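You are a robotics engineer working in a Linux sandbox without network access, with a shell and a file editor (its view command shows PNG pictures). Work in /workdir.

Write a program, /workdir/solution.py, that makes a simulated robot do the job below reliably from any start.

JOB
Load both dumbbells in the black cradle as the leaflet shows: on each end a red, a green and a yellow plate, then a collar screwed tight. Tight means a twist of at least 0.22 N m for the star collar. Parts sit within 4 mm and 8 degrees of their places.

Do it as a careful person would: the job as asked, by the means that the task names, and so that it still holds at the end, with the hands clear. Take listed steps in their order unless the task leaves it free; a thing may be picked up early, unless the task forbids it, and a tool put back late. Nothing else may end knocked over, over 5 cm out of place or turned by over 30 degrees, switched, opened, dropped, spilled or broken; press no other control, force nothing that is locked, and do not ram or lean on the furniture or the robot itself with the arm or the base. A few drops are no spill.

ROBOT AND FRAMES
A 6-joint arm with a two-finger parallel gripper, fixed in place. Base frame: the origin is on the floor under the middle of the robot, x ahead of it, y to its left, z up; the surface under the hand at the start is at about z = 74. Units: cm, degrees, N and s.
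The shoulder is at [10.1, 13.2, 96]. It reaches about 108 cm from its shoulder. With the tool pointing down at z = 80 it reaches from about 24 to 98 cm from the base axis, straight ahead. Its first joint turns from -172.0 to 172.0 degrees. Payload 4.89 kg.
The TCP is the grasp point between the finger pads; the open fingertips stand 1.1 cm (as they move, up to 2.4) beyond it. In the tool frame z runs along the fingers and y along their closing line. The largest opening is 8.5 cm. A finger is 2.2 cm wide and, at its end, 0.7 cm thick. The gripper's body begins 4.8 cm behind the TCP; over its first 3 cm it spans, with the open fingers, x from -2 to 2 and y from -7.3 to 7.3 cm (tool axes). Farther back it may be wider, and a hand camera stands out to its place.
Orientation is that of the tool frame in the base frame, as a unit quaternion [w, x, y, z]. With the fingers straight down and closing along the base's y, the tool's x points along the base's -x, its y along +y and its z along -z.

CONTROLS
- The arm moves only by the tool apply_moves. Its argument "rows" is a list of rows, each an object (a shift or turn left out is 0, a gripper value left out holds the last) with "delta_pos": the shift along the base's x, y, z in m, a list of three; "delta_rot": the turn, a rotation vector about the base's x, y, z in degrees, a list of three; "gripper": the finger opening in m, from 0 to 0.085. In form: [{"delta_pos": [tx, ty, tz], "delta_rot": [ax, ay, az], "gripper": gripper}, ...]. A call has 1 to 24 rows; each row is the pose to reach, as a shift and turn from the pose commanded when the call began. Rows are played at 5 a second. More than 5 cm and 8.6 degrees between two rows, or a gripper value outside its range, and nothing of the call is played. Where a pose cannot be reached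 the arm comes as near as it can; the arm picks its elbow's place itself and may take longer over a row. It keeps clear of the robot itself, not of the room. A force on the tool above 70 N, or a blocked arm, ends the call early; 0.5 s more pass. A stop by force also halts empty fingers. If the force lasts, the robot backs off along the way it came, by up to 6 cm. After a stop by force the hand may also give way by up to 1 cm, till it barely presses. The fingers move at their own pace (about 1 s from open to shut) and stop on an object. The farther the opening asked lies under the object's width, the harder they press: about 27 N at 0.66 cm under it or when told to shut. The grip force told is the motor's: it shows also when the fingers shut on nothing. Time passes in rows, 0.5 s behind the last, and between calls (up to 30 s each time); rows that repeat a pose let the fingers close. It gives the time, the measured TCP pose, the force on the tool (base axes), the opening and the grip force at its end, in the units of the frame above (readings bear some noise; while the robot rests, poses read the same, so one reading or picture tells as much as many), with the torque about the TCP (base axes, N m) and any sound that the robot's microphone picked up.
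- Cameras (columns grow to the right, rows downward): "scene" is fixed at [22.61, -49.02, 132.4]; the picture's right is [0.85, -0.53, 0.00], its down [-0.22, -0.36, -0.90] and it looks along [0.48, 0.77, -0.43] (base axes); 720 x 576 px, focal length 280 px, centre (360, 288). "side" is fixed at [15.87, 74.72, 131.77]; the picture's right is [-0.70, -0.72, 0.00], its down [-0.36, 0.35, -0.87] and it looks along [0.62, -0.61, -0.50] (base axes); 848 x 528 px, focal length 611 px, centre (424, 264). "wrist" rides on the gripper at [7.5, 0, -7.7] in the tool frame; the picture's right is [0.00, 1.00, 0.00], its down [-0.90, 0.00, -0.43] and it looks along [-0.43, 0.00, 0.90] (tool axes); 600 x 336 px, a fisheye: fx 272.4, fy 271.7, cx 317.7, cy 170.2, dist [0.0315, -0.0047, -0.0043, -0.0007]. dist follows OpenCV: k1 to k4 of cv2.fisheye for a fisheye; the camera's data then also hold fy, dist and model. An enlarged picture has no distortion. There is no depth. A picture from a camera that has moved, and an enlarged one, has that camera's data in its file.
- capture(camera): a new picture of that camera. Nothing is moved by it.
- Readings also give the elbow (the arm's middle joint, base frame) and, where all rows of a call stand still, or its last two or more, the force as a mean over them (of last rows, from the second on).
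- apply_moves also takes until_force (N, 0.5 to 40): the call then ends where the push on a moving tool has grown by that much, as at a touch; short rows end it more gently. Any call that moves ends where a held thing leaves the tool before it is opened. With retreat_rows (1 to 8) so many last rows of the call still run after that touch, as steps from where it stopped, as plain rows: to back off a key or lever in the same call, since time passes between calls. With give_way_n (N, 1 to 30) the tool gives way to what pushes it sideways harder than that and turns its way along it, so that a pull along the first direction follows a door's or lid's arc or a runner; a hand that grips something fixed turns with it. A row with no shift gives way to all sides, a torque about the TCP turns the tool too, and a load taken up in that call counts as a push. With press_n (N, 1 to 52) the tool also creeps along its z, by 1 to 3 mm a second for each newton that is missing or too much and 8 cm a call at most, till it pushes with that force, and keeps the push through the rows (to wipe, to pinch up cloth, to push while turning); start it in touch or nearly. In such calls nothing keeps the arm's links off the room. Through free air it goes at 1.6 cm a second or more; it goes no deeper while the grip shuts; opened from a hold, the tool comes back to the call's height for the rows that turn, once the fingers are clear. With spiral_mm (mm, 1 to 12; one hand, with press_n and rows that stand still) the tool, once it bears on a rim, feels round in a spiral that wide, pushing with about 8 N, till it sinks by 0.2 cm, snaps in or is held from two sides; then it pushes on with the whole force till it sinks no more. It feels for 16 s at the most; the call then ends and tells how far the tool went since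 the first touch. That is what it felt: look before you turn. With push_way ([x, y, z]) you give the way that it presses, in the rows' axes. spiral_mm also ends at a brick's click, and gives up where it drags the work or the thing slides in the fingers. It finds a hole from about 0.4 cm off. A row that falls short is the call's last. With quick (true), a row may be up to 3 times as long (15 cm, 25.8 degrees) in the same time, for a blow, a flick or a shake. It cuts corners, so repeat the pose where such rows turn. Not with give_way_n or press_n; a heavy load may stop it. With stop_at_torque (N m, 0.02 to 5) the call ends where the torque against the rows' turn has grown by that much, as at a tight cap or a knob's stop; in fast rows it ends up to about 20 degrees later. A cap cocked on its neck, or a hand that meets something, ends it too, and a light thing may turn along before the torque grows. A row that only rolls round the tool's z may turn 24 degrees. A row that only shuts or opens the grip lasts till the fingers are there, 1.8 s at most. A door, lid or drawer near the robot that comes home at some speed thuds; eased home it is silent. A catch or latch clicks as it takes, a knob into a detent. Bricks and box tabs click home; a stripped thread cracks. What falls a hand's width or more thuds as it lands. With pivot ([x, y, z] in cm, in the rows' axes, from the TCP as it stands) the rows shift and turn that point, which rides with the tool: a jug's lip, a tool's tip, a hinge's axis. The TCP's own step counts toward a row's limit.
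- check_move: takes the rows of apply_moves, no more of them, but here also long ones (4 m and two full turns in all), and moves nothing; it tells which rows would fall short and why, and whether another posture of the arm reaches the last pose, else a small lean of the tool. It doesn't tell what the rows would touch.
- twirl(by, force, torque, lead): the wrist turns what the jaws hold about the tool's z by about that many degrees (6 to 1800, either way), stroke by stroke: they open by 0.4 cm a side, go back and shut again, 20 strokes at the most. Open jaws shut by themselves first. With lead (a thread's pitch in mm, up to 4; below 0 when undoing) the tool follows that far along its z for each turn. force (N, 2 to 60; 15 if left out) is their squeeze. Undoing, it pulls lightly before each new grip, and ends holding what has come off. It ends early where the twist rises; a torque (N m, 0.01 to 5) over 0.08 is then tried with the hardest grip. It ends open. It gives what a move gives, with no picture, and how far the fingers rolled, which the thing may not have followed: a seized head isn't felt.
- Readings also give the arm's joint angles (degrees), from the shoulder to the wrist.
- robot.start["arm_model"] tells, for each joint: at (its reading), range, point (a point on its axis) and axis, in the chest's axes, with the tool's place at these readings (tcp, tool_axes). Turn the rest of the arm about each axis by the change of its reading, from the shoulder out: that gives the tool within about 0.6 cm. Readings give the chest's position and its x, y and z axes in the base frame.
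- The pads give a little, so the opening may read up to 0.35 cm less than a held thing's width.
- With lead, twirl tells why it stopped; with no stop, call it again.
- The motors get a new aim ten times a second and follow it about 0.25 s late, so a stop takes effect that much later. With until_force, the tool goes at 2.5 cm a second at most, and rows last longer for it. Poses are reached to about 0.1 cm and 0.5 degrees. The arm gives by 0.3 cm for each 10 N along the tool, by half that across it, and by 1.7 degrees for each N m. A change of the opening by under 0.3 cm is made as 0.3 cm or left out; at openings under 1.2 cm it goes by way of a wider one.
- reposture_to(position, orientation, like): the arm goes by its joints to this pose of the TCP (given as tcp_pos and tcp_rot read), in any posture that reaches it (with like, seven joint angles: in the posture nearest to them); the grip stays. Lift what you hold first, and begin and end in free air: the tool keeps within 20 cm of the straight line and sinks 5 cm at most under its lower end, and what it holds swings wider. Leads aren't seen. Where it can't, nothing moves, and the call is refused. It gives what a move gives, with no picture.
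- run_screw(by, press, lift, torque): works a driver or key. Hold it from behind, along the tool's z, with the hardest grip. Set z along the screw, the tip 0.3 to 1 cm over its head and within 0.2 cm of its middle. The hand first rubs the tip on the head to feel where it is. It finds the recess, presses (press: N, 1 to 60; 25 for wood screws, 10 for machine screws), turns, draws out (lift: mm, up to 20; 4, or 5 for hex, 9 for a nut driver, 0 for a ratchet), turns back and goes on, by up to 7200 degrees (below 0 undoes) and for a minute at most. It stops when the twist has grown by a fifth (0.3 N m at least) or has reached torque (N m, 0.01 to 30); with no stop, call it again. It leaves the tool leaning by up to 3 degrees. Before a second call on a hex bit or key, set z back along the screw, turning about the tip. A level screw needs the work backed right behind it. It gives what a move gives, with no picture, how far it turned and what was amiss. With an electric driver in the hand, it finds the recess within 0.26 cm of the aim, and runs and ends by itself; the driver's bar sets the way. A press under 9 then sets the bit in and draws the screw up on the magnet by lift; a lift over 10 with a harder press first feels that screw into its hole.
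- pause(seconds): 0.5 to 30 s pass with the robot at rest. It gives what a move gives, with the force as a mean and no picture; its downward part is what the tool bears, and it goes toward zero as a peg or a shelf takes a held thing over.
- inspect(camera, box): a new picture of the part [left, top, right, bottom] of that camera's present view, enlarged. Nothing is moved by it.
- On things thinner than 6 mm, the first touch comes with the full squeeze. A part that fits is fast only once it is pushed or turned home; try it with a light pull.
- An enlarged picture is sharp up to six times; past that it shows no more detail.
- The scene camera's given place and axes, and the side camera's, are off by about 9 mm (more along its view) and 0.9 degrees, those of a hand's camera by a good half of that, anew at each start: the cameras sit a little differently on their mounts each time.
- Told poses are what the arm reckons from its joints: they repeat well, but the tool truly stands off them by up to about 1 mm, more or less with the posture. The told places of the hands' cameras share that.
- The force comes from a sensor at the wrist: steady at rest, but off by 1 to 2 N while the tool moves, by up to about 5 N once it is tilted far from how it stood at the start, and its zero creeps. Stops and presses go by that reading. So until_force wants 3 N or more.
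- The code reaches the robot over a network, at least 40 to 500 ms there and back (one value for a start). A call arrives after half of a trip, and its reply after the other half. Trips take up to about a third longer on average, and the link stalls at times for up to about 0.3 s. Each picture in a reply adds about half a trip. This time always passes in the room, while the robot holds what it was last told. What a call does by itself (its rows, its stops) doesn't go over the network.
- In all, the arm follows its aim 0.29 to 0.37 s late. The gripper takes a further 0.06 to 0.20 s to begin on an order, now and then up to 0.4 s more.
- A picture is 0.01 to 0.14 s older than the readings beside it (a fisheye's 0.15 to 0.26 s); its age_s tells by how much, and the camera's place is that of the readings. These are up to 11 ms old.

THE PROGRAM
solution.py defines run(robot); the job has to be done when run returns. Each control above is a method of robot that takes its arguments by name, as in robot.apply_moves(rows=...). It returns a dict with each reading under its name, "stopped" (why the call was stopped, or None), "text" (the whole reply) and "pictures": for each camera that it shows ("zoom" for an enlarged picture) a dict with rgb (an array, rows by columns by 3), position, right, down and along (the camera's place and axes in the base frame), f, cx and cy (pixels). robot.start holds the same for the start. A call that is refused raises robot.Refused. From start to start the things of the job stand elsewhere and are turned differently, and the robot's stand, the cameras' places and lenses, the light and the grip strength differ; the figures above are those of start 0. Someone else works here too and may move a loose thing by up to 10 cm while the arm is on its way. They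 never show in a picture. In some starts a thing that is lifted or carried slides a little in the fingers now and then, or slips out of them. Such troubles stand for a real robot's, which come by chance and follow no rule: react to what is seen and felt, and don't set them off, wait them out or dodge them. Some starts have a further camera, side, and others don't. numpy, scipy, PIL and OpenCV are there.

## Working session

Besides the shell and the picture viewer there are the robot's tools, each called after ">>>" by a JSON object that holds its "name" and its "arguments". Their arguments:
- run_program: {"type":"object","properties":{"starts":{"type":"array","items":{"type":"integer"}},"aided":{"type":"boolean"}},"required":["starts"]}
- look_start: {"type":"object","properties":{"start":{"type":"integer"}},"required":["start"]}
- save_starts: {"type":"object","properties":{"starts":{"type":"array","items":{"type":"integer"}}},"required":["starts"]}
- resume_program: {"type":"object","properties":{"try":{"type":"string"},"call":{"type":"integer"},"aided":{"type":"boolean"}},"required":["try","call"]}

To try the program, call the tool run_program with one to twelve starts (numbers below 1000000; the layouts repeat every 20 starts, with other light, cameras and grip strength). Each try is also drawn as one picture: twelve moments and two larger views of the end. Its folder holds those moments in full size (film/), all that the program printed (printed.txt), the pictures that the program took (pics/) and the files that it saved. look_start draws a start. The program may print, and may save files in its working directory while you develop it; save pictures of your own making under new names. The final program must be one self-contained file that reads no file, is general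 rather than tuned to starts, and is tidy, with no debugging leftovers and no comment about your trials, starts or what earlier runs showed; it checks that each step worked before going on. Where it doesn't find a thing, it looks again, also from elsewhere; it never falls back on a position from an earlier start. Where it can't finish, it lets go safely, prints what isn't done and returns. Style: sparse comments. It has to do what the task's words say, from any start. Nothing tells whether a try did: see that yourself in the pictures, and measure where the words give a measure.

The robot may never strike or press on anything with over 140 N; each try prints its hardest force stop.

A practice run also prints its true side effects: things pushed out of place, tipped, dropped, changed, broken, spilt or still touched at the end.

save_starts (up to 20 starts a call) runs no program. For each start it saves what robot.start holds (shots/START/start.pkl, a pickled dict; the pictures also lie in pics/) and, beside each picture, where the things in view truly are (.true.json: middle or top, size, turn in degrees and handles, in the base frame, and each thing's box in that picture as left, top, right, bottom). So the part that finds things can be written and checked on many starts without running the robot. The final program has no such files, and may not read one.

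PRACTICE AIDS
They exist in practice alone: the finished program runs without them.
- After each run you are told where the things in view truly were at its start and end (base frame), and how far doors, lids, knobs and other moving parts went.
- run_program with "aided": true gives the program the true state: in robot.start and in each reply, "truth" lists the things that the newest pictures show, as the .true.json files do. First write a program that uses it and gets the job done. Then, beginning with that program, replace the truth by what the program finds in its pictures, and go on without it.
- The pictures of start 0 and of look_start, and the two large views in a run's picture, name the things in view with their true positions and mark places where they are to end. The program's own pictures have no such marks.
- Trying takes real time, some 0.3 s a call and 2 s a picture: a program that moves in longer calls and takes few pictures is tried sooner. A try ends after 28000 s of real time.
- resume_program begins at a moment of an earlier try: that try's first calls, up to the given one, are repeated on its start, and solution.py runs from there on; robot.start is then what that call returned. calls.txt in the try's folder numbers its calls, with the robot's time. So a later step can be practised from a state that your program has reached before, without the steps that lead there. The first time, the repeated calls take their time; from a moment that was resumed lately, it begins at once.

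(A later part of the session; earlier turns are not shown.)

```bash
cd /workdir && cat src/h_job.py
```

```text
# ---------------------------------------------------------------- screwing

def collar_hand(side, turn):
    """Tool axes for a collar on a bar's end: leaning outward, and turned about the bar toward the robot."""
    return rot(Y, -turn) @ hand(-90 * side, COLLAR_LEAN - 90)


def arc(a, b):
    return np.linspace(a, b, int(abs(b - a) / 7.6) + 2)[1:]


class Spanner:
    """Works a collar with strokes of the hand about the bar; out is its distance from the bar's middle."""

    def __init__(self, arm, room, end):
        self.arm, self.side, self.out = arm, end[1], BAR_HALF
        self.axis, self.hold, runs = vec(end[0], 0, AXIS_Z), collar_hold(COLLAR_LEAN), [[]]
        for turn in np.arange(-30, 81, 2.5):
            path = [self.pose(turn, out)[0] for out in (COLLAR_SEAT - 0.3, 15)]
            if room.clearance(path, collar_hand(self.side, turn), 7.0, 0.6) > 0.2:
                runs[-1].append(turn)
            else:
                runs.append([])
        turns = max(runs, key=len)
        if len(turns) < 10:
            raise Trouble('the end of a bar is out of reach')
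        low = max(turns[0], min(-10, turns[-1] - 75))
        high = min(turns[-1], low + 75)
        self.first, self.last = (low, high)[::self.side]
        self.above = self.pose(np.clip(25, low, high), BAR_HALF + 3)[:2]

    def pose(self, turn, out, opening=None, sink=0.0):
        R = collar_hand(self.side, turn)
        return self.axis + (0, self.side * out, -sink) - R @ self.hold, R, opening

    def play(self, poses):
        if not self.arm.play(poses + poses[-1:] * 2):
            raise Trouble(self.arm.fault)

    def twist(self):
        """Torque on the tool against tightening."""
        arm = self.arm
        return self.side * (arm.torque + np.cross((arm.at - self.axis) / 100, arm.force))[1]

    def stroke(self, begin, push):
        poses = [self.pose(t, self.out - PITCH * abs(t - begin) / 360 - push, 0) for t in arc(begin, self.last)]
        self.out -= PITCH * abs(self.last - begin) / 360
        return poses

    def start(self):
        """Turns a collar that stands on the bar's tip onto the thread; tells whether it then resists a pull."""
        arm = self.arm
        centre = arm.p + arm.R @ self.hold
        self.axis, self.out = centre * (1, 0, 1), self.side * centre[1]
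        self.play(self.stroke(self.first, 0.05))
        self.play([self.pose(self.last, self.out + 0.1)])
        slack = arm.force
        self.play([self.pose(self.last, self.out + 0.45)])
        pull = self.side * (slack - arm.force)[1]
        note('started', self.out, self.axis, self.first, self.last, slack, arm.force, pull, truth=(arm, 'collar'))  #dbg
        if pull < 3:
            self.play([self.pose(t, self.out + 1.2) for t in (self.last, *arc(self.last, self.first))])
            return False
        self.out += 0.1
        self.play([self.pose(self.last, self.out)])
        return True

    def tighten(self, seat):
        """Runs the collar home from the end of a stroke, and turns on till the twist stays above the mark."""
        arm, stiff = self.arm, 0
        arm.grip(7.0)
        self.hold = collar_hold(COLLAR_LEAN)
        begin, full = self.last - self.side * 30, self.last - self.side * min(abs(self.last - self.first), 60)
        while self.out > seat and stiff < 2:
            back = [self.pose(t, self.out, 7.0) for t in (*arc(self.last, begin), begin)]
            self.play(back + [self.pose(begin, self.out, 0)] * 2 + self.stroke(begin, 0.12))
            twist, width, begin = self.twist(), arm.opening, full
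            arm.grip(7.0)
            stiff = stiff + 1 if twist - self.twist() > TIGHT else 0
            note('stroke', self.out, twist - self.twist(), width, truth=(arm, 'collar'))  #dbg
            if width < COLLAR_WIDTHS[0]:
                raise Trouble('the collar is not on the bar')
        if not any(self.wrench(full, max(self.out, seat)) for _ in range(10)):
            raise Trouble('the collar does not come tight')

    def wrench(self, begin, out):
        """One slow stroke; tells whether the twist, less what the open hand reads there, stayed above the mark."""
        turns, idle, twists = arc(begin, self.last), [], []
        for turn in turns[::-1]:
            self.play([self.pose(turn, out, 7.0)])
            idle.insert(0, self.twist())
        self.play([self.pose(begin, out, 7.0)] * 2 + [self.pose(begin, out, 0)])
        for turn, zero in zip(turns, idle):
            self.play([self.pose(turn, out - 0.1, 0, 0.15)])
            twists.append(self.twist() - zero)
            tight = len(twists) > 2 and min(twists[-3:]) > TIGHT
            if tight:
                break
        note('wrench', out, np.array(twists), self.arm.opening, truth=(self.arm, 'collar'))  #dbg
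        self.arm.grip(7.0)
        return tight


# ---------------------------------------------------------------- the job

SEARCH = [(0, 0)] + [(0.2, angle) for angle in range(0, 360, 60)] + [(0.4, angle) for angle in range(15, 360, 30)]


class Job:
    def __init__(self, robot):
        self.arm = Arm(robot)
        self.bench = Bench(self.arm)
        self.taken, self.trouble = None, None
        self.unsettled, self.tight, self.centred = set(), set(), set()

    # ------------------------------------------------------------ handling

    def take(self, p, R, widths):
        """Goes round a part, shuts the fingers on it and remembers the place."""
        arm = self.arm
        arm.go(R=R)
        push = arm.press(p, 9, 0.5)
        if np.linalg.norm(arm.p - p) > 0.3:
            raise Trouble('something is in the way of the fingers')
        self.close(widths)
        note('take', push, arm.opening, arm.force)  #dbg

    def close(self, widths):
        arm = self.arm
        opening = arm.opening
        arm.grip(0)
        self.taken = arm.p, arm.R, widths, opening
        self.check_hold()

    def check_hold(self):
        low, high = self.taken[2]
        if not low < self.arm.opening < high:
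            raise Trouble('the part is not in the fingers')

    def release(self, opening):
        self.taken = None
        self.arm.grip(opening)

    def set_down(self, p, R, opening, height=SAFE_Z):
        arm = self.arm
        arm.travel(arm.overhead(p + 12 * Z, R, 0), R, height=height, rest=0)
        arm.go(p + 3.5 * Z, step=3)
        push = arm.press(p - 0.3 * Z, 5, 0.3)
        note('set down', p, push, arm.at - p)  #dbg
        self.check_hold()
        self.release(opening)

    def let_go(self):
        """Sets a part that is still held back where it was taken, opens the fingers and rises clear."""
        arm = self.arm
        arm.sync()
        with suppress(Trouble):
            if self.taken:
                self.check_hold()
                p, R, _, opening = self.taken
                self.set_down(p, R, opening, 28)
        self.release(min(arm.opening + 0.8, 8.5))
        arm.move(arm.p - 3 * arm.R[:, 2], step=2)
        with suppress(Trouble):
            arm.rise()

    def feel_in(self, way, depth, enough, holds=lambda: True):
        """Presses a bore and a pin together, trying round about while they meet face to face."""
        arm, start, R = self.arm, self.arm.p, self.arm.R
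        for radius, angle in SEARCH:
            arm.go(start + radius * rot(way, angle) @ unit(np.cross(way, X)), R)
            push = arm.press(arm.p + depth * way, 5.5, 0.12)
            gone = (arm.at - start) @ way
            note('feel_in', radius, angle, push, gone, enough, arm.force)  #dbg
            if gone > enough and holds():
                return
            arm.go(arm.p + way * ((start - arm.p) @ way + 0.2))
        arm.go(start - way)
        raise Trouble('the bore was not found by feel')

    def touch(self, end, limit, force, nudge=0.0):
        """Pushes along a bar's end with a fingertip on either side of it; gives how far out they met something."""
        arm, (x, side) = self.arm, end
        for tilt in range(12, 45, 8):
            R = rot(Y, -tilt) @ hand(-90 * side, -30)
            origin = vec(x, 0, AXIS_Z) + rot(Y, -tilt) @ (0.4 * Z) - R @ (-1.1, 0, 2.3)
            start = origin + side * (15.2 if end in self.bench.collared else 14.3) * Y
            if arm.joints(vec(*start[:2], 21), R) is not None:
                break
        arm.travel(start, R, 3.2, 21)
        push = arm.press(origin + side * limit * Y, force, 0.3)
        met = side * (arm.at - origin)[1]
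        note('touched', end, limit, push, met, arm.force)  #dbg
        for _ in range(10):
            if side * (arm.at - origin)[1] > met - nudge:
                arm.move(arm.p - side * 0.08 * Y, rest=2)
                note('nudge', side * (arm.at - origin)[1], arm.force)  #dbg
        arm.go(vec(arm.p[0], start[1], arm.p[2]), step=2)
        return met

    def drag_out(self, centre, axes, radius, thick):
        """Draws a part that lies where it can't be gripped toward the open, with a fingertip in its bore."""
        arm, room, best = self.arm, self.bench.room(centre), (-np.inf, None)
        rim, bore = rim_balls(radius, centre + 0.2 * Z, axes), centre + (thick / 2 - 0.6) * Z
        ends = [rot(Z, angle) @ X * length for angle in range(0, 360, 15) for length in (4, 7, 10)]
        ends = [(room.gap(rim_balls(radius, centre + shift + 4 * Z, axes)), shift) for shift in ends
                if centre[0] + shift[0] > self.bench.edge[0] + radius and room.gap(swept(rim, [0.3 * shift, shift])) > 0]
        for _, shift in distinct(ends, 2)[:4]:
            for yaw, lean in product(range(-165, 166, 15), (25, 40, 55, -25)):
                R = hand(yaw, lean)
                p = bore - R @ (-1.1 * np.sign(lean), 0, fingertip(0))
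                path = [arm.overhead(p - 9 * R[:, 2], R), p - 9 * R[:, 2], p, p + shift, p + shift - 9 * R[:, 2]]
                if room.hand_gap(path[1:], R, 0) > max(best[0], 0.1):
                    best = max(best, (min(room.clearance(path, R, 0), 1), (path, R)), key=lambda plan: plan[0])
            if best[0] > 0.1:
                break
        else:
            raise Trouble('a part lies where the hand has no room')
        (_, near, p, there, away), R = best[1]
        note('drag', centre, there - p, split_yaw(R), best[0])  #dbg
        arm.travel(near, R, 0)
        arm.go(p + 1.5 * Z)
        arm.press(p, 5, 0.2)
        arm.press(arm.p + there - p, 25, 0.5)
        arm.go(arm.p + 1.5 * Z)
        arm.go(away)
        self.bench.survey()

    # ------------------------------------------------------------ bars

    def lay_bar(self, x):
        arm, bench = self.arm, self.bench
        if not bench.lying_bars:
            raise Trouble('a bar was not found')
        p, yaw = bench.refind_bar()
        grasp, _ = best_grasp(bench.room(p), p, bar_options(yaw))
        if grasp is None:
            raise Trouble('there is no room to take a bar')
        note('grasp', grasp.p, split_yaw(grasp.R), grasp.opening, _)  #dbg
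        arm.travel(grasp.near, grasp.R, grasp.opening, rest=0)
        arm.go(grasp.p + 4 * Z, step=2, rest=2)
        now, _, found = fit_lying(arm.view(), bench.wood, bar_shine(), p, yaw, (6, 4, 3, 2))
        note('bar again', now, _, found, truth=(arm, 'bar'))  #dbg
        if found < 0.3 or np.linalg.norm(now - p) > 0.8:
            raise Trouble('a bar has been moved')
        self.take(grasp.p + now - p, grasp.R, BAR_WIDTHS)
        bench.lying_bars.pop(0)
        R = hand(90 * np.sign(split_yaw(grasp.R)[0]))
        arm.go(arm.p + 14 * Z, step=2)
        arm.cross(vec(x, 0, AXIS_Z + 5) - R @ grasp.hold, R, step=3)
        self.lower_bar(x, grasp.hold)

    def lower_bar(self, x, hold):
        arm = self.arm
        seat = vec(x, 0, AXIS_Z) - arm.R @ hold
        arm.go(seat + 2.2 * Z)
        push = arm.press(seat - 0.8 * Z, 5, 0.2)
        note('lowered', push, arm.at - seat, arm.force, arm.torque, truth=(arm, 'bar'))  #dbg
        self.check_hold()
        self.release(5.5)
        arm.go(arm.p + 7 * Z)
        self.bench.check_bar(x)
        if x not in self.bench.cradled:
            raise Trouble('a bar does not lie in the cradle')

    def shift_bar(self, x):
        """Lifts a bar whose flange rides on the cradle, and lays it in again."""
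        arm, R, hold = self.arm, hand(90), vec(0, 0, 0.7)
        p = vec(x, self.bench.cradled.pop(x), AXIS_Z + 0.4) - R @ hold
        arm.travel(p + 5 * Z, R, 5.5)
        self.take(p, R, BAR_WIDTHS)
        arm.go(arm.p + 2 * Z)
        self.lower_bar(x, hold)

    # ------------------------------------------------------------ plates

    def plan_tilt(self, plate, end, centre=None, hold=None):
        """The least tilt of the hand that serves the bar, and the rack too if a centre in it is given."""
        room, (x, side), best = self.bench.room(centre), end, (-np.inf, None)
        path = [vec(x, side * 15.2, 13 + plate.radius), vec(x, side * 15.2, AXIS_Z)]
        if centre is not None:
            path = [centre, vec(*centre[:2], 13 + plate.radius), *path]
        for tilt in range(12, 43, 5):
            R = hand(0, -tilt)
            offset = R @ (plate_hold(plate, tilt) if hold is None else hold)
            along = [path[-1] - offset, vec(x, side * plate.release, AXIS_Z) - offset]
            gap = min(room.clearance([p - offset for p in path], R, 3.0),
                      room.clearance(along, R, plate.thick + 0.7, 1.5), 0.5)
            if gap > best[0] + 0.05:
                best = gap, tilt
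        note('plate plan', centre, best)  #dbg
        if best[1] is None:
            raise Trouble(f'a {plate.colour} plate is out of reach')
        return best[1]

    def fetch_racked(self, plate, end):
        """Lifts a plate out of a rack; gives its centre in the tool frame."""
        arm, bench = self.arm, self.bench
        choices = [(np.sign(p[1]) != end[1], abs(p[1]), k) for k, (kind, p) in enumerate(bench.racked) if kind == plate]
        if not choices:
            raise Trouble(f'a {plate.colour} plate was not found')
        k = min(choices)[-1]
        centre = bench.racked[k][1]
        bench.doubted = [centre]
        tilt = self.plan_tilt(plate, end, centre)
        R, hold = hand(0, -tilt), plate_hold(plate, tilt)
        arm.travel(vec(*centre[:2], 9.5 + plate.radius) - R @ hold, R, 3.0, 20, rest=2)
        now, axes, found = fit_plate([arm.view()], plate, centre, np.eye(3), [0.7, 0.7, 0.05, 3, 2], (9, 6, 4, 3, 2))
        note('racked', centre, now, turn_between(np.eye(3), axes), found)  #dbg
        if found < 0.4 or axes[1, 1] < 0.98:
            raise Trouble(f'a {plate.colour} plate does not stand in its slot')
        arm.go(now + (plate.radius - plate.tips + 1.5) * Z - R @ hold)
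        self.take(now - R @ hold, R, plate.widths)
        bench.doubted = []
        bench.racked.pop(k)
        arm.go(vec(*now[:2], 13 + plate.radius) - R @ hold, step=2)
        return hold

    def plan_pinch(self, plate, centre, axes):
        room = self.bench.room(centre, more=[self.bench.table()])
        return best_grasp(room, centre, pinch_options(plate, axes), 0.8)[0]

    def approach_plate(self, plate, centre, axes, grasp, short):
        """Goes to a little short of a grasp and looks again; gives by how much the plate is off."""
        arm = self.arm
        arm.travel(grasp.near, grasp.R, grasp.opening, rest=0)
        arm.go(grasp.p + short * unit(grasp.near - grasp.p), step=2, rest=2)
        now, now_axes, found = fit_plate([arm.view()], plate, centre, axes, [0.15, 0.15, 0.15, 1, 1], (8, 6, 4, 3, 2))
        note('plate again', centre, now, now_axes[:, 1], found, truth=(arm, 'plate'))  #dbg
        if found < 0.25 or np.linalg.norm(now - centre) > 1:
            raise Trouble(f'a {plate.colour} plate has been moved')
        return now - centre

    def fetch_stray(self, k, end, grasp):
        """Lifts a plate that stands in no slot by its faces; gives its centre in the tool frame."""
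        arm, bench = self.arm, self.bench
        plate, centre, axes = bench.strays[k]
        free_above = bench.room(centre).gap(swept(rim_balls(plate.radius, centre, axes), [2 * Z, 12 * Z])) > -0.3
        note('pinch', grasp.p, split_yaw(grasp.R), grasp.hold, free_above)  #dbg
        shift = self.approach_plate(plate, centre, axes, grasp, plate.radius - plate.tips + 1.5)
        arm.go(arm.p + shift)
        self.take(grasp.p + shift, grasp.R, plate.widths)
        bench.strays.pop(k)
        arm.go(arm.overhead(arm.p + 12 * Z, arm.R, 0) if free_above else grasp.near + Z, step=1.5)
        R = hand(0, -self.plan_tilt(plate, end, hold=grasp.hold))
        arm.rise(28)
        arm.cross(arm.overhead(arm.p, R, 28), R, step=3)
        return grasp.hold

    def lay_on_edge(self, k):
        """Carries a lying plate by its wall to the table's edge, where its faces can be gripped."""
        arm, bench = self.arm, self.bench
        plate, centre, axes = bench.strays[k]
        room, flat, (edge, slope) = bench.room(centre), rot(X, 90), bench.edge
        grasp, _ = best_grasp(room, centre, wall_options(plate, axes), 0.8)
        if grasp is None:
            return self.drag_out(centre, axes, plate.radius, plate.thick)
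        there = None
        for y in sorted(range(-40, 11, 2), key=lambda y: abs(y + 30)):
            spot = vec(edge + slope * y + OVERHANG_MARGIN, y, plate.thick / 2)
            if room.gap(rim_balls(plate.radius, spot, flat)) > 0.6 and self.plan_pinch(plate, spot, flat):
                options = [(R, grasp.hold, *rest) for R, _, *rest in wall_options(plate, flat)]
                there, _ = best_grasp(room, spot, options, 0.8)
                if there:
                    break
        if there is None:
            raise Trouble('there is no room on the edge of the table')
        note('wall', grasp.p, split_yaw(grasp.R), grasp.hold, spot, split_yaw(there.R))  #dbg
        shift, way = self.approach_plate(plate, centre, axes, grasp, 4), unit(grasp.p - grasp.near)
        arm.go(grasp.p + shift - (plate.thick + 0.3) * way, step=2)
        self.feel_in(way, plate.thick + 0.3, plate.thick)
        self.close((plate.radius - 1.4, plate.radius - 0.3))
        note('wall grip', arm.opening, arm.force)  #dbg
        bench.strays.pop(k)
        arm.go(arm.p - 5 * way, step=1)
        self.set_down(there.p, there.R, grasp.opening)
        arm.go(arm.p + 4 * Z, step=1)
        bench.examine(plate, spot)

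    def plate_in_hand(self, plate, hold):
        """Where the held plate's centre is; it may have swung round the pads."""
        arm, view, best = self.arm, self.arm.view(PLATE_ZOOM), (0.4, self.arm.at + self.arm.axes @ hold)
        for swing in (0, 25, -25, 50, -50):
            guess = arm.at + arm.axes @ (0.9 * Z + rot(Y, swing) @ (hold - 0.9 * Z))
            centre, _, found = fit_plate([view], plate, guess, arm.axes, [1, 0.2, 1, 1, 1], (30, 20, 12, 8, 5, 3, 2))
            note('plate in hand', (centre - arm.at) @ arm.axes, hold, turn_between(arm.axes, _), found, arm.force, truth=(arm, 'plate'))  #dbg
            best = max(best, (found, centre), key=lambda fit: fit[0])
            if found > 0.75:
                break
        self.check_hold()
        return best[1]

    def load_plate(self, plate, end):
        arm, bench, (x, side) = self.arm, self.bench, end
        strays = [k for k, stray in enumerate(bench.strays) if stray[0] == plate]
        if strays:
            grasp = self.plan_pinch(*bench.strays[strays[0]])
            if grasp is None:
                return self.lay_on_edge(strays[0])
            hold = self.fetch_stray(strays[0], end, grasp)
        else:
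            hold = self.fetch_racked(plate, end)
        start = BAR_HALF + 0.8 + plate.thick / 2
        goal, R = vec(x, side * start, AXIS_Z), arm.R
        ready = goal + side * 0.6 * Y - R @ hold
        above = ready + (plate.radius + 2.5) * Z
        if strays or arm.p[1] * side < 0:
            arm.travel(above, R, height=above[2] + 5, rest=0)
        else:
            arm.go(above, step=3, rest=0)
        arm.go(ready, step=3, rest=2)
        arm.go(arm.p + goal - self.plate_in_hand(plate, hold))
        y = arm.p[1]
        self.feel_in(-side * Y, 1.9, 1.45)
        self.taken = None
        self.unsettled.add(side)
        depth = start - plate.release + (0.6 if plate is RED else 0)
        push = arm.press(vec(arm.p[0], y - side * depth, arm.p[2]), 11, 0.3)
        bench.loaded[end][plate] = start - side * (y - arm.at[1])
        note('home', push, bench.loaded[end][plate], arm.force, truth=(arm, 'plate'))  #dbg
        if push > 3:
            arm.move(arm.p + side * push / 70 * Y)
        self.release(plate.thick + 0.7)
        arm.go(arm.p + (plate.radius - plate.tips + 2.5) * Z, step=2)

    def settle(self, plate, side):
        """Looks at the newest plates of one side, and pushes home those that stand off."""
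        self.bench.check_stacks(side)
        loose = [x for x in (-BAR_X, BAR_X) if self.bench.loaded[x, side].get(plate, 0) > plate.seat + 0.5]
        for x in loose:
            self.touch((x, side), plate.seat + plate.thick / 2 - 0.8, 11)
        if any(plate not in self.bench.loaded[x, side] for x in (BAR_X, -BAR_X)):
            raise Trouble(f'a {plate.colour} plate is not on its bar')
        if not loose:
            self.unsettled.discard(side)

    # ------------------------------------------------------------ collars

    def fetch_collar(self, k, yaw, grasp):
        arm, bench = self.arm, self.bench
        p = bench.lying_collars[k]
        note('grasp', grasp.p, split_yaw(grasp.R), grasp.near - grasp.p, grasp.opening)  #dbg
        arm.travel(grasp.near, grasp.R, grasp.opening, rest=0)
        arm.go(grasp.p + 3.5 * unit(grasp.near - grasp.p), step=2, rest=2)
        now, turn, found = fit_collar(arm.view(), p, rot(Z, yaw), (0.3, 0.3, 6))
        note('collar again', p, now, turn, found, truth=(arm, 'collar'))  #dbg
        if found < 0.3 or np.linalg.norm(now - p) > 0.8 or abs(turn) > 10:
            raise Trouble('a collar has been moved')
        self.take(grasp.p + now - p, grasp.R, COLLAR_WIDTHS)
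        bench.lying_collars.pop(k)
        arm.go(grasp.near, step=2)

    def fit_to_mount(self, p):
        """Whether a collar at p can be taken for mounting once the plates are on, however it is turned."""
        room = self.bench.room(p, finished=True)
        return all(best_grasp(room, p, mounting_options(yaw), 1)[1] > 0.6 for yaw in (0, 20, 40))

    def bring_out_collar(self, k):
        """Moves a collar to an open spot."""
        arm, bench = self.arm, self.bench
        p, yaw = bench.refind_collar(k)
        room = bench.room(p)
        grasp, _ = best_grasp(room, p, moving_options(yaw))
        if grasp is None:
            return self.drag_out(p, rot(X, 90), COLLAR_TIPS / 2, COLLAR_H)
        heading = split_yaw(grasp.R)[0]
        options = [(rot(Z, yaw - heading) @ grasp.R, grasp.hold, 7.0, Z, abs(yaw - heading) / 600)
                   for yaw in range(-150, 151, 30)]
        for spot in filter(self.fit_to_mount, bench.free_spots()[:12]):
            there, _ = best_grasp(room, spot, options)
            if there:
                self.fetch_collar(k, yaw, grasp)
                self.set_down(there.p, there.R, 7.0)
                bench.lying_collars.append(spot)
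                return arm.go(there.near)
        raise Trouble('there is no open spot for a collar')

    def collar_in_hand(self, hold):
        """The held collar's centre in the tool frame; only a clear slide along the pads changes it."""
        arm, up = self.arm, Z @ hand(0, COLLAR_LEAN)
        slide = np.cross(up, Y)
        centre, _, found = fit_collar(arm.view(COLLAR_ZOOM), arm.at + arm.axes @ hold,
                                      arm.axes @ np.array([Y, slide, up]).T, (0.1, 0.5, 6))
        off = ((centre - arm.at) @ arm.axes - hold) @ slide
        note('collar in hand', off, found, hold, truth=(arm, 'collar'))  #dbg
        self.check_hold()
        return hold + off * slide * (found > 0.4 and abs(off) > 0.25)

    def mount_collar(self, end):
        arm, bench, side = self.arm, self.bench, end[1]
        spanner = Spanner(arm, bench.room(finished=True), end)
        if not bench.lying_collars:
            raise Trouble('a collar was not found')
        shift = self.stack_top(end) - (COLLAR_SEAT - COLLAR_H / 2)
        k = int(np.argmax([side * p[1] for p in bench.lying_collars]))
        p, yaw = bench.refind_collar(k)
        grasp, _ = best_grasp(bench.room(p), p, mounting_options(yaw, -90 * side))
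        if grasp is None:
            return self.bring_out_collar(k)
        self.fetch_collar(k, yaw, grasp)
        ready = BAR_HALF + min(shift, 0.3) + 0.6 + COLLAR_H / 2
        arm.travel(*spanner.above)
        arm.go(*spanner.pose(spanner.first, ready)[:2], rest=2)
        spanner.hold = self.collar_in_hand(grasp.hold)
        arm.go(*spanner.pose(spanner.first, ready)[:2])
        self.feel_in(-side * Y, 2.0, 0.8, spanner.start)
        self.taken = None
        bench.collared.append(end)
        self.screw_home(end, spanner, COLLAR_SEAT + shift)

    def resume_collar(self, end):
        """Goes on with a collar that is on its thread already."""
        spanner = Spanner(self.arm, self.bench.room(finished=True), end)
        seat = self.stack_top(end) + COLLAR_H / 2
        spanner.out = seat + self.collar_gap(end, seat)
        self.arm.travel(*spanner.above, 7.0)
        self.arm.go(*spanner.pose(spanner.last, spanner.out + 2)[:2])
        self.arm.go(*spanner.pose(spanner.last, spanner.out)[:2], step=1)
        self.screw_home(end, spanner, seat)

    def screw_home(self, end, spanner, seat):
        spanner.tighten(seat)
        self.arm.go(self.arm.p + end[1] * 2.5 * Y, step=1)
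        self.arm.go(*spanner.above, step=2)
        if self.collar_gap(end, self.stack_top(end) + COLLAR_H / 2) > 0.4:
            raise Trouble('a collar stands off its plates')
        self.tight.add(end)

    def stack_top(self, end):
        """How far out the outer face of an end's last plate is seen."""
        self.bench.check_stacks(end[1])
        if YELLOW not in self.bench.loaded[end]:
            raise Trouble('a plate is not on its bar')
        return self.bench.loaded[end][YELLOW] + YELLOW.thick / 2

    def collar_gap(self, end, seat):
        """How far a collar stands off its seat, by a light touch."""
        gap = self.touch(end, seat - 0.3, 4) - COLLAR_H / 2 - seat
        note('collar gap', gap)  #dbg
        if gap < -0.8:
            self.bench.collared.remove(end)
            raise Trouble('a collar is not on its bar')
        return gap

    def centre_dumbbell(self, x):
        """Checks that a dumbbell's plates are drawn together, and nudges it to the middle of its play."""
        tops = {side: self.stack_top((x, side)) - (COLLAR_SEAT - COLLAR_H / 2) for side in (1, -1)}
        note('centre', x, tops[1], tops[-1])  #dbg
        if sum(tops.values()) > 0.6:
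            self.tight -= {(x, 1), (x, -1)}
            raise Trouble('the plates of a dumbbell are not drawn together')
        side = max(tops, key=tops.get)
        offset = (tops[side] - tops[-side]) / 2
        if offset > 0.15:
            self.touch((x, side), COLLAR_SEAT, 4, offset - 0.05)
        self.centred.add(x)

    # ------------------------------------------------------------ all of it

    def next_step(self):
        """The first thing that the leaflet asks for and that is not done yet, as (step, arguments...)."""
        bench = self.bench
        for x in (BAR_X, -BAR_X):
            if x not in bench.cradled:
                return self.lay_bar, x
            if abs(bench.cradled[x]) > 0.42:
                return self.shift_bar, x
        for plate, side in product(PLATES, (1, -1)):
            ends = [(BAR_X, side), (-BAR_X, side)]
            for end in ends:
                if plate not in bench.loaded[end]:
                    return self.load_plate, plate, end
            if side in self.unsettled and all(list(bench.loaded[end])[-1] == plate for end in ends):
                return self.settle, plate, side
        for end in ENDS:
            if end not in self.tight:
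                return self.resume_collar if end in bench.collared else self.mount_collar, end
        for x in (BAR_X, -BAR_X):
            if x not in self.centred:
                return self.centre_dumbbell, x
        return None

    def attempt(self, step, *arguments):
        """Runs a step; after any trouble in it, frees the hand and takes stock anew."""
        try:
            note('STEP', step.__name__, arguments)  #dbg
            step(*arguments)
        except Trouble as trouble:
            note('TROUBLE', trouble)  #dbg
            self.trouble = str(trouble)
            self.let_go()
            self.bench.survey()

    def work(self, pictures):
        bench = self.bench
        try:
            bench.locate(pictures)
        except Trouble:
            bench.locate(bench.look_round() + pictures)
        for turn in range(7):
            cramped = [k for k, p in enumerate(bench.lying_collars) if not self.fit_to_mount(p)]
            if not cramped:
                break
            self.attempt(self.bring_out_collar, cramped[turn % len(cramped)])
        tries = Counter()
        while step := self.next_step():
            tries[step] += 1
            if tries[step] > 9:
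                raise Trouble(self.trouble or 'a step makes no headway')
            self.attempt(*step)
        self.arm.travel(vec(-18, 0, 30), DOWN, 8.5)

    def undone(self):
        bench = self.bench
        plates = sum(len(PLATES) - len(stack) for stack in bench.loaded.values())
        return (f'{2 - len(bench.cradled)} bar(s) to lay in, {plates} plate(s) to load, '
                f'{len(ENDS) - len(self.tight)} collar(s) to tighten')
```

```bash
cd /workdir && cat src/b_view.py src/c_fit.py src/f_room.py
```

```text
# ---------------------------------------------------------------- pictures

class View:
    """A picture with its camera, placed in a frame; eye is the camera's mounting error."""

    def __init__(self, picture, frame, eye=np.zeros(6), fingers=()):
        self.fingers = fingers
        self.rgb = np.ascontiguousarray(picture['rgb'])
        self.h, self.w = self.rgb.shape[:2]
        u, _, vt = np.linalg.svd(np.array([picture[k] for k in ('right', 'down', 'along')], float))
        self.told = frame.local(picture['position']), u @ vt @ frame.R
        self.f = vec(picture['f'], picture.get('fy', picture['f']))
        self.centre = vec(picture['cx'], picture['cy']) - 0.5
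        self.dist = picture['dist'] if picture.get('model') == 'fisheye' else None
        self.mount(eye)

    def mount(self, eye):
        place, axes = self.told
        self.place = place + eye[:3] @ axes
        self.axes = Rotation.from_rotvec(eye[3:], degrees=True).as_matrix().T @ axes

    def rebase(self, shift, yaw):
        step = Frame(shift, yaw)
        self.told = step.local(self.told[0]), self.told[1] @ step.R
        self.fingers = [step.local(part) for part in self.fingers]

    def project(self, points):
        q = (np.asarray(points, float) - self.place) @ self.axes.T
        if self.dist is None:
            return q[..., :2] / np.maximum(q[..., 2:], 1e-2) * self.f + self.centre
        r = np.hypot(q[..., 0], q[..., 1]) + 1e-9
        t = np.arctan2(r, q[..., 2])
        bent = t * (1 + t * t * np.polyval(self.dist[::-1], np.minimum(t, 1.4) ** 2))
        return q[..., :2] * (bent / r)[..., None] * self.f + self.centre

    def inside(self, uv, margin=0):
        return ((uv >= margin) & (uv <= vec(self.w, self.h) - 1 - margin)).all(-1)

    def read(self, image, points):
        """Values of an image of this view at a 2-D array of points; zero outside."""
        uv = np.clip(self.project(points), -1e4, 1e4).astype(np.float32)
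        return cv2.remap(image, uv[..., 0], uv[..., 1], cv2.INTER_LINEAR)


def channels(rgb, blur=0.7):
    return cv2.GaussianBlur(rgb.astype(np.float32), (0, 0), blur).transpose(2, 0, 1) + 6


def ramp(value, low, high):
    return np.clip((value - low) / (high - low), 0, 1).astype(np.float32)


def colour_map(rgb, colour):
    r, g, b = channels(rgb)
    if colour == 'red':
        return ramp(r / np.maximum(g, b), 1.6, 2.2)
    if colour == 'green':
        return ramp(g / np.maximum(r, 0.9 * b), 1.15, 1.5)
    return ramp(np.minimum(r, g) / b, 1.9, 2.8) * ramp(g / r, 0.55, 0.68)


def grid(xs, ys, z):
    x, y = np.meshgrid(xs, ys, indexing='ij')
    return np.dstack([x, y, np.full_like(x, z)])


def find_bench(pictures, frame=Frame()):
    """Rough bench frame from the two rows of plates and the dark cradle between them."""
    xs, ys, half = np.arange(-40.0, 170), np.arange(-150.0, 151), 50
    red, green, dark, light = np.zeros((4, len(xs), len(ys)), np.float32)
    for picture in pictures:
        view = View(picture, frame)
        value = channels(view.rgb)[0]
        level = np.percentile(value, 92)
        red += view.read(colour_map(view.rgb, 'red'), grid(xs, ys, 7.0))
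        green += view.read(colour_map(view.rgb, 'green'), grid(xs, ys, 6.0))
        dark += view.read(ramp(value / level, 0.6, 0.35), grid(xs, ys, 0.5))
        light += view.read(ramp(value / level, 0.45, 0.7), grid(xs, ys, 0.0))
    maps = [m / len(pictures) for m in (red, green, dark, light)]
    cells = grid(np.arange(-half, half + 1.0), np.arange(-half, half + 1.0), 0)
    best = 0.0, None
    for yaw in np.arange(-90.0, 90.1, 2.5):
        x, y, _ = (cells @ rot(Z, yaw)).transpose(2, 0, 1)

        def mean(image, region):
            return np.maximum(cv2.filter2D(image, -1, region.astype(np.float32) / region.sum()), 0)

        score = mean(maps[2], (abs(x) < 11) & (abs(y) < 6)) ** 2
        score *= mean(maps[3], (x > -22) & (x < 12) & (abs(y) < 16) & ((abs(y) > 8) | (x < -13)))
        for side in (-1, 1):
            rack = (abs(x - RACK_X) < 4) & (side * y > RACK_Y[0] - 1) & (side * y < RACK_Y[1] + 1)
            score *= np.sqrt(mean(maps[0], rack) * mean(maps[1], rack))
        i, j = np.unravel_index(score.argmax(), score.shape)
        if score[i, j] > best[0]:
            best = float(score[i, j]), frame.moved((xs[i], ys[j], 0), yaw)
    return best


# ---------------------------------------------------------------- shapes and outline fitting

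def box(centre, size):
    corners = np.array([[i, j, k] for i in (-.5, .5) for j in (-.5, .5) for k in (-.5, .5)])
    return corners * size + centre


def lathe(profile, count=40):
    """Corners of a convex body round the y axis, from (y, radius) pairs."""
    angles = np.arange(count) * 2 * np.pi / count
    return np.concatenate([np.c_[r * np.cos(angles), np.full(count, y), r * np.sin(angles)] for y, r in profile])


def cradle_parts():
    parts = [box((0, 0, 0.365), (22.97, 12.98, 0.33))]
    for x in (-BAR_X, BAR_X):
        for y in (-4.9, 4.9):
            parts.append(box((x, y, 4.2), (2.68, 1.48, 7.3)))
            section = ((0, 7.83), (2.68, 7.83), (2.68, 10.78), (2.23, 10.78), (0, 8.55))
            parts += [np.array([(x + side * a, y + b, z) for a, z in section for b in (-0.78, 0.78)])
                      for side in (-1, 1)]
    return parts


def plate_part(plate, count=72):
    r, t, edge = plate.radius, plate.thick / 2, 0.2
    return lathe([(-t, r - edge), (edge - t, r), (t - edge, r), (t, r - edge)], count)


def bar_parts():
    rod = lathe([(-BAR_HALF, 1.05), (0.2 - BAR_HALF, 1.25), (BAR_HALF - 0.2, 1.25), (BAR_HALF, 1.05)], 24)
    flanges = [lathe([(side * 6.0, 2.42), (side * FLANGE_D, 2.42)], 6) for side in (-1, 1)]
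    return [rod, lathe([(-6, 1.4), (6, 1.4)], 24), *flanges]


def bar_shine():
    """The part of a bar that looks like steel from above; its flanks mirror the table."""
    rod = lathe([(-BAR_HALF, 0.7), (0.2 - BAR_HALF, 0.92), (BAR_HALF - 0.2, 0.92), (BAR_HALF, 0.7)], 16)
    flanges = [box((0, side * 6.4, 1.55), (2.5, 0.8, 1.1)) for side in (-1, 1)]
    return [rod, lathe([(-6, 1.17), (6, 1.17)], 16), *flanges]


def collar_part():
    return lathe([(-COLLAR_H / 2, COLLAR_TIPS / 2), (COLLAR_H / 2, COLLAR_TIPS / 2)], 12)


def collar_marks():
    """Short strokes along the rings and knobs of the upper face of a collar that lies round the z axis."""
    def arc(radius, z, angles):
        ends = np.radians(np.array(angles)[:, None] + (-1, 1))
        return np.dstack([radius * np.cos(ends), radius * np.sin(ends), z + 0 * ends])

    knob = arc(0.62, 0.5, range(-80, 81, 20)) + 2.22 * X
    rings = [arc(2.06, 0.88, range(0, 360, 12)), arc(1.38, 0.85, range(0, 360, 10))]
    return np.concatenate(rings + [knob @ rot(Z, 60 * k).T for k in range(6)])


def finger_parts(opening):
    """Both fingers in the tool frame, a little oversize."""
    w, tip = opening / 2, fingertip(opening)
    pad = box((0, w + 0.4, tip - 1.9), (2.4, 1.0, 4.0))
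    link = np.r_[box((0, w + 1.7, tip - 4.4), (3.0, 3.4, 2.4)), box((0, 3.7, -7.5), (4.2, 6.4, 2))]
    return [part * (1, side, 1) for part in (pad, link) for side in (-1, 1)]


def paint(view, parts):
    mask = np.zeros((view.h, view.w), np.uint8)
    for part in parts:
        corners = np.round(np.clip(view.project(part), -1e4, 1e4) * 16).astype(np.int32)
        cv2.fillConvexPoly(mask, cv2.convexHull(corners), 1, shift=4)
    return mask


def outline(view, parts, cover=(), gap=5.0):
    """Points on the free outline of convex parts: each as two corners and a share, with its normal."""
    corners = np.concatenate(parts)
    uv = view.project(corners).astype(np.float32)
    rows, first = [], 0
    for part in parts:
        a = first + cv2.convexHull(uv[first:first + len(part)], returnPoints=False)[:, 0]
        b = np.roll(a, -1)
        side = uv[b] - uv[a]
        length = np.linalg.norm(side, axis=1) + 1e-9
        normal = np.c_[side[:, 1], -side[:, 0]] / length[:, None]
        normal *= np.sign(((uv[a] - uv[a].mean(0)) * normal).sum(1))[:, None]
        walked = np.r_[0, np.cumsum(length)]
        at = np.arange(gap / 2, min(walked[-1], 6000), gap)
        k = np.searchsorted(walked, at, 'right') - 1
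        rows.append((a[k], b[k], (at - walked[k]) / length[k], normal[k]))
        first += len(part)
    a, b, share, normal = map(np.concatenate, zip(*rows))
    points = view.project(corners[a] + (corners[b] - corners[a]) * share[:, None])
    free, taken = view.inside(points, 4), paint(view, [*parts, *cover])
    for step in (1.6, 4.5):
        u, v = np.clip(np.round(points + normal * step).astype(int), 0, [view.w - 1, view.h - 1]).T
        free &= taken[v, u] == 0
    return a[free], b[free], share[free], normal[free], points[free]


def find_edges(image, points, normals, reach):
    """Offset and height of the strongest rise along each normal."""
    steps = np.arange(-reach - 1, reach + 1.01, 0.5)
    across = normals[:, ::-1] * (-1, 1)
    profile = 0
    for shift in (-1.5, 0, 1.5):
        uv = ((points + shift * across)[:, None] + normals[:, None] * steps[:, None]).astype(np.float32)
        profile = profile + cv2.remap(image, uv[..., 0], uv[..., 1], cv2.INTER_LINEAR, None, cv2.BORDER_REPLICATE) / 3
    rise, steps, i = profile[:, 4:] - profile[:, :-4], steps[2:-2], np.arange(len(points))
    k = np.argmax(rise * np.exp(-0.5 * (steps / reach) ** 2), 1)
    for _ in range(2):
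        k = np.clip(k, 1, len(steps) - 2)
        k = k + (rise[i, k + 1] > rise[i, k]) - (rise[i, k - 1] > rise[i, k]).astype(int)
    k = np.clip(k, 1, len(steps) - 2)
    before, peak, after = rise[i, k - 1], rise[i, k], rise[i, k + 1]
    return steps[k] + np.clip(0.25 * (before - after) / np.minimum(before - 2 * peak + after, -1e-6), -.5, .5), peak


def fit_outline(shape, start, spread, views, images, reaches, floor, cover=()):
    """Fits shape(x) to edges that rise outward in the images; gives x and the share of outline found."""
    start, spread = np.array(start, float), np.array(spread, float)
    x, found = start.copy(), 0.0
    for reach in reaches:
        parts, seen = shape(x), []
        for view, image in zip(views, images):
            a, b, share, normals, points = outline(view, parts, [*view.fingers, *cover])
            if len(a):
                offset, height = find_edges(image, points, normals, reach)
                seen.append((view, a, b, share[:, None], normals, points + normals * offset[:, None], height))
        if not seen:
            return x, 0.0

        def misses(values):
            corners = np.concatenate(shape(values))
            return np.concatenate([((view.project(corners[a] * (1 - t) + corners[b] * t) - edge) * n).sum(1)
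                                   for view, a, b, t, n, edge, _ in seen])

        trust = ramp(np.concatenate([s[-1] for s in seen]), 0.5 * floor, 1.5 * floor)
        miss, step = misses(x), np.zeros(len(x))
        J = np.stack([(misses(x + nudge) - miss) / 1e-3 for nudge in np.eye(len(x)) * 1e-3], 1)
        for _ in range(8):
            weight = 0.1 * trust / (1 + ((miss + J @ step) / (0.15 * reach + 0.3)) ** 2)
            step = -np.linalg.solve(J.T @ (J * weight[:, None]) + np.diag(spread ** -2),
                                    J.T @ (weight * miss) + (x - start) / spread ** 2)
        x = x + step
        found = float((trust * (abs(miss + J @ step) < 1.5)).mean())
    return x, found


def search(score, start, spread, rounds=6, count=400):
    """Random search that narrows in on the best of score(candidates); gives that one and its score."""
    random, mean, scatter = np.random.default_rng(0), np.array(start, float), np.diag(np.square(spread, dtype=float))
    for _ in range(rounds):
        tried = np.r_[[mean], random.multivariate_normal(mean, scatter, count)]
        scores = score(tried)
        best = tried[np.argsort(-scores)[:count // 20]]
        mean, scatter = best.mean(0), 0.25 * scatter + np.cov(best.T)
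    return tried[scores.argmax()], float(scores.max())


def edge_field(image, blur):
    """Direction of the edges, whatever their sign and colour, as a vector of twice their angle."""
    gy, gx = np.gradient(np.sqrt(channels(image, blur)) * blur, axis=(1, 2))
    xx, yy, xy = (gx * gx).sum(0), (gy * gy).sum(0), (gx * gy).sum(0)
    return np.dstack([xx - yy, 2 * xy]) / (xx + yy + 0.04)[..., None]


def placed(parts, p, R=np.eye(3)):
    return [part @ R.T + p for part in parts]


def brightness(view):
    value = channels(view.rgb, 0.6).mean(0)
    return value / np.percentile(value, 80)


# ---------------------------------------------------------------- room for the hand

def hand_balls(opening):
    """Balls (x, y, z, radius) that cover the gripper and its camera, in the tool frame."""
    w, tip = opening / 2, fingertip(opening)
    half = [(x, w + 0.35, z, 0.5) for x in (-0.7, 0.7) for z in tip - np.arange(0.4, 3.8, 0.8)]
    half += [(x, y, z, r) for x in (-0.7, 0.7) for y, z, r in (
        (w + 1.0, tip - 4.2, 1.0), (w + 2.0, tip - 5.3, 1.2), (4.2 + 0.35 * w, -5.4, 1.7), (4.6 + 0.25 * w, -8, 1.8))]
    body = [(0, 0, z, 4.5) for z in (-9.5, -13, -16.5, -20)] + [(8.2, 0, -9.2, 3), (5, 0, -12, 2.5), (-5, 0, -10, 2)]
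    return np.array(half + [(x, -y, z, r) for x, y, z, r in half] + body)


def wrist_balls(arm, q):
    """Balls that cover the wrist joints and the forearm, in the bench frame."""
    tcp, tool, points, axes = arm.kinematics.forward(q)
    last = tcp - 24.2 * tool[:, 2]
    middle = last + axes[4] * ((points[3] - last) @ axes[4])
    first = middle + axes[3] * (((points[0] - middle) @ axes[3]))
    elbow = points[2] + axes[3] * ((first - points[2]) @ axes[3])
    links = ((tcp - 20 * tool[:, 2], last), (last, middle), (middle, first), (first, (first + elbow) / 2))
    centres = np.concatenate([np.linspace(a, b + 1.5 * unit(b - a), 5) for a, b in links])
    return np.c_[arm.frame.local(centres), np.full(len(centres), 4.7)]


def rim_balls(radius, centre, axes):
    return np.c_[lathe([(0, radius - 0.5)], 20) @ axes.T + centre, np.full(20, 0.5)]


def swept(balls, path):
    steps = [p for a, b in zip(path, path[1:]) for p in np.linspace(a, b, int(np.linalg.norm(b - a) / 1.5) + 2)]
    return np.concatenate([balls + (*p, 0) for p in steps or path])


class Room:
    """Convex obstacles, and how far the arm keeps from them. The fingers may come down to the table."""

    def __init__(self, arm, parts, table):
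        self.arm = arm
        self.table, *self.hulls = [np.unique(ConvexHull(part).equations.round(4), axis=0) for part in (table, *parts)]

    def gap(self, balls):
        def nearest(balls, hull):
            return ((balls[:, :3] @ hull[:, :3].T + hull[:, 3]).max(1) - balls[:, 3]).min(initial=np.inf)

        return min(nearest(balls[balls[:, 3] > 1.1], self.table), *(nearest(balls, hull) for hull in self.hulls))

    def hand_gap(self, path, R, opening, least_ball=0.0):
        balls = hand_balls(opening)
        balls = balls[balls[:, 3] > least_ball]
        return self.gap(swept(np.c_[balls[:, :3] @ R.T, balls[:, 3]], path))

    def clearance(self, path, R, opening, least_ball=0.0):
        """Least gap along a path of TCP positions; minus infinity where the arm can't follow it."""
        gap = self.hand_gap(path, R, opening, least_ball)
        for p in path:
            q = self.arm.joints(p, R)
            if q is None:
                return -np.inf
            gap = min(gap, self.gap(wrist_balls(self.arm, q)))
        return gap


@dataclass
class Grasp:
    """The tool's pose, the part's centre in the tool frame, the opening, and the point to come from."""
    p: np.ndarray
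    R: np.ndarray
    hold: np.ndarray
    opening: float
    near: np.ndarray


def best_grasp(room, centre, options, enough=1.5):
    """The roomiest of the options (R, hold, opening, way back, cost), and its gap less its cost."""
    best, worth = None, -np.inf
    for R, hold, opening, way, cost in sorted(options, key=lambda option: option[-1]):
        p = centre - R @ hold
        if worth >= enough - cost:
            break
        if room.hand_gap([p], R, opening) > max(0.15, worth + cost):
            gap = room.clearance([p, p + 9 * way, room.arm.overhead(p + 9 * way, R)], R, opening)
            if gap > 0.15 and min(gap, enough) - cost > worth:
                best, worth = Grasp(p, R, hold, opening, p + 9 * way), min(gap, enough) - cost
    return best, worth


def bar_options(yaw):
    for turn in (90, -90):
        for roll in (0, 8, -8, 16, -16):
            for opening in (5.5, 4.2):
                sink = (opening / 2 + 0.7) * np.sin(np.radians(abs(roll)))
                hold = vec(0, 0, fingertip(2.8) - (BAR_LYING_Z - 0.5 - sink))
                yield hand(wrap(yaw + turn, 360), 0, roll), hold, opening, Z, abs(roll) / 40 + (5.5 - opening) / 8


def collar_hold(lean):
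    """Centre of a collar in the tool frame, when a finger's low corner just clears the table."""
    R = hand(0, lean)
    corner = vec(-1.1 if lean >= 0 else 1.1, 0, fingertip(COLLAR_TIPS))
    aside = 1.1 * (1 - abs(lean) / 45) * (-1 if lean >= 0 else 1)
    return corner + vec(aside, 0, COLLAR_H / 2 - 0.3) @ R


def collar_options(yaw, leans, turns, openings, prefer=0.0):
    for lean, turn, opening in product(leans, turns, openings):
        heading = wrap(yaw + turn, 360)
        cost = abs(heading - prefer) / 900 + (abs(lean) - abs(leans[0])) / 300 + (openings[0] - opening)
        R = hand(heading, lean)
        for way in (Z, -R[:, 2])[:1 + (abs(lean) > 20)]:
            yield R, collar_hold(lean), opening, way, cost + 0.1 * (way is not Z) + 0.3 * (turn % 30 > 0)


def mounting_options(yaw, prefer=0.0):
    return collar_options(yaw, [COLLAR_LEAN], range(30, 360, 60), [7.0], prefer)


def moving_options(yaw):
    return collar_options(yaw, (0, 15, -15, 30, -28, 45, 55), range(0, 360, 15), (7.0, 6.6))


def plate_hold(plate, tilt, shallow=0.0):
    """Centre of a plate in the tool frame, when it hangs under the middle of the pads of a tilted hand."""
    return 0.9 * Z + rot(Y, tilt) @ Z * (plate.tips + 1.5 + shallow)


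def pinch_options(plate, axes):
    """Ways to take a plate by its faces, however it stands."""
    for flip, angle in product((0, 180), range(0, 360, 10)):
        R = axes @ rot(Z, flip) @ rot(Y, angle)
        for skew, shallow in product((25, 40, 0, -30), (0, 0.5, 1)) if R[2, 2] < 0.1 else ():
            cost = abs(skew - 25) / 120 + shallow / 3 + abs(split_yaw(R)[0]) / 900 + (1 + R[2, 2]) / 3
            yield R, plate_hold(plate, skew, shallow), plate.thick + 1.6, -R[:, 2], cost


def wall_options(plate, axes):
    """Ways to take a lying plate with one finger in its bore and the other outside its rim."""
    up = axes[:, 1] * np.sign(axes[2, 1])
    slant = Rotation.align_vectors([up], [Z])[0].as_matrix()
    depth = fingertip(plate.radius - 0.8) - plate.thick / 2 + 0.25
    for yaw, side in product(range(-150, 151, 15), (-1, 1)) if up[2] > 0.75 else ():
        yield slant @ hand(yaw), vec(0, side * (plate.radius + 0.85) / 2, depth), plate.radius + 0.15, up, abs(yaw) / 400
```

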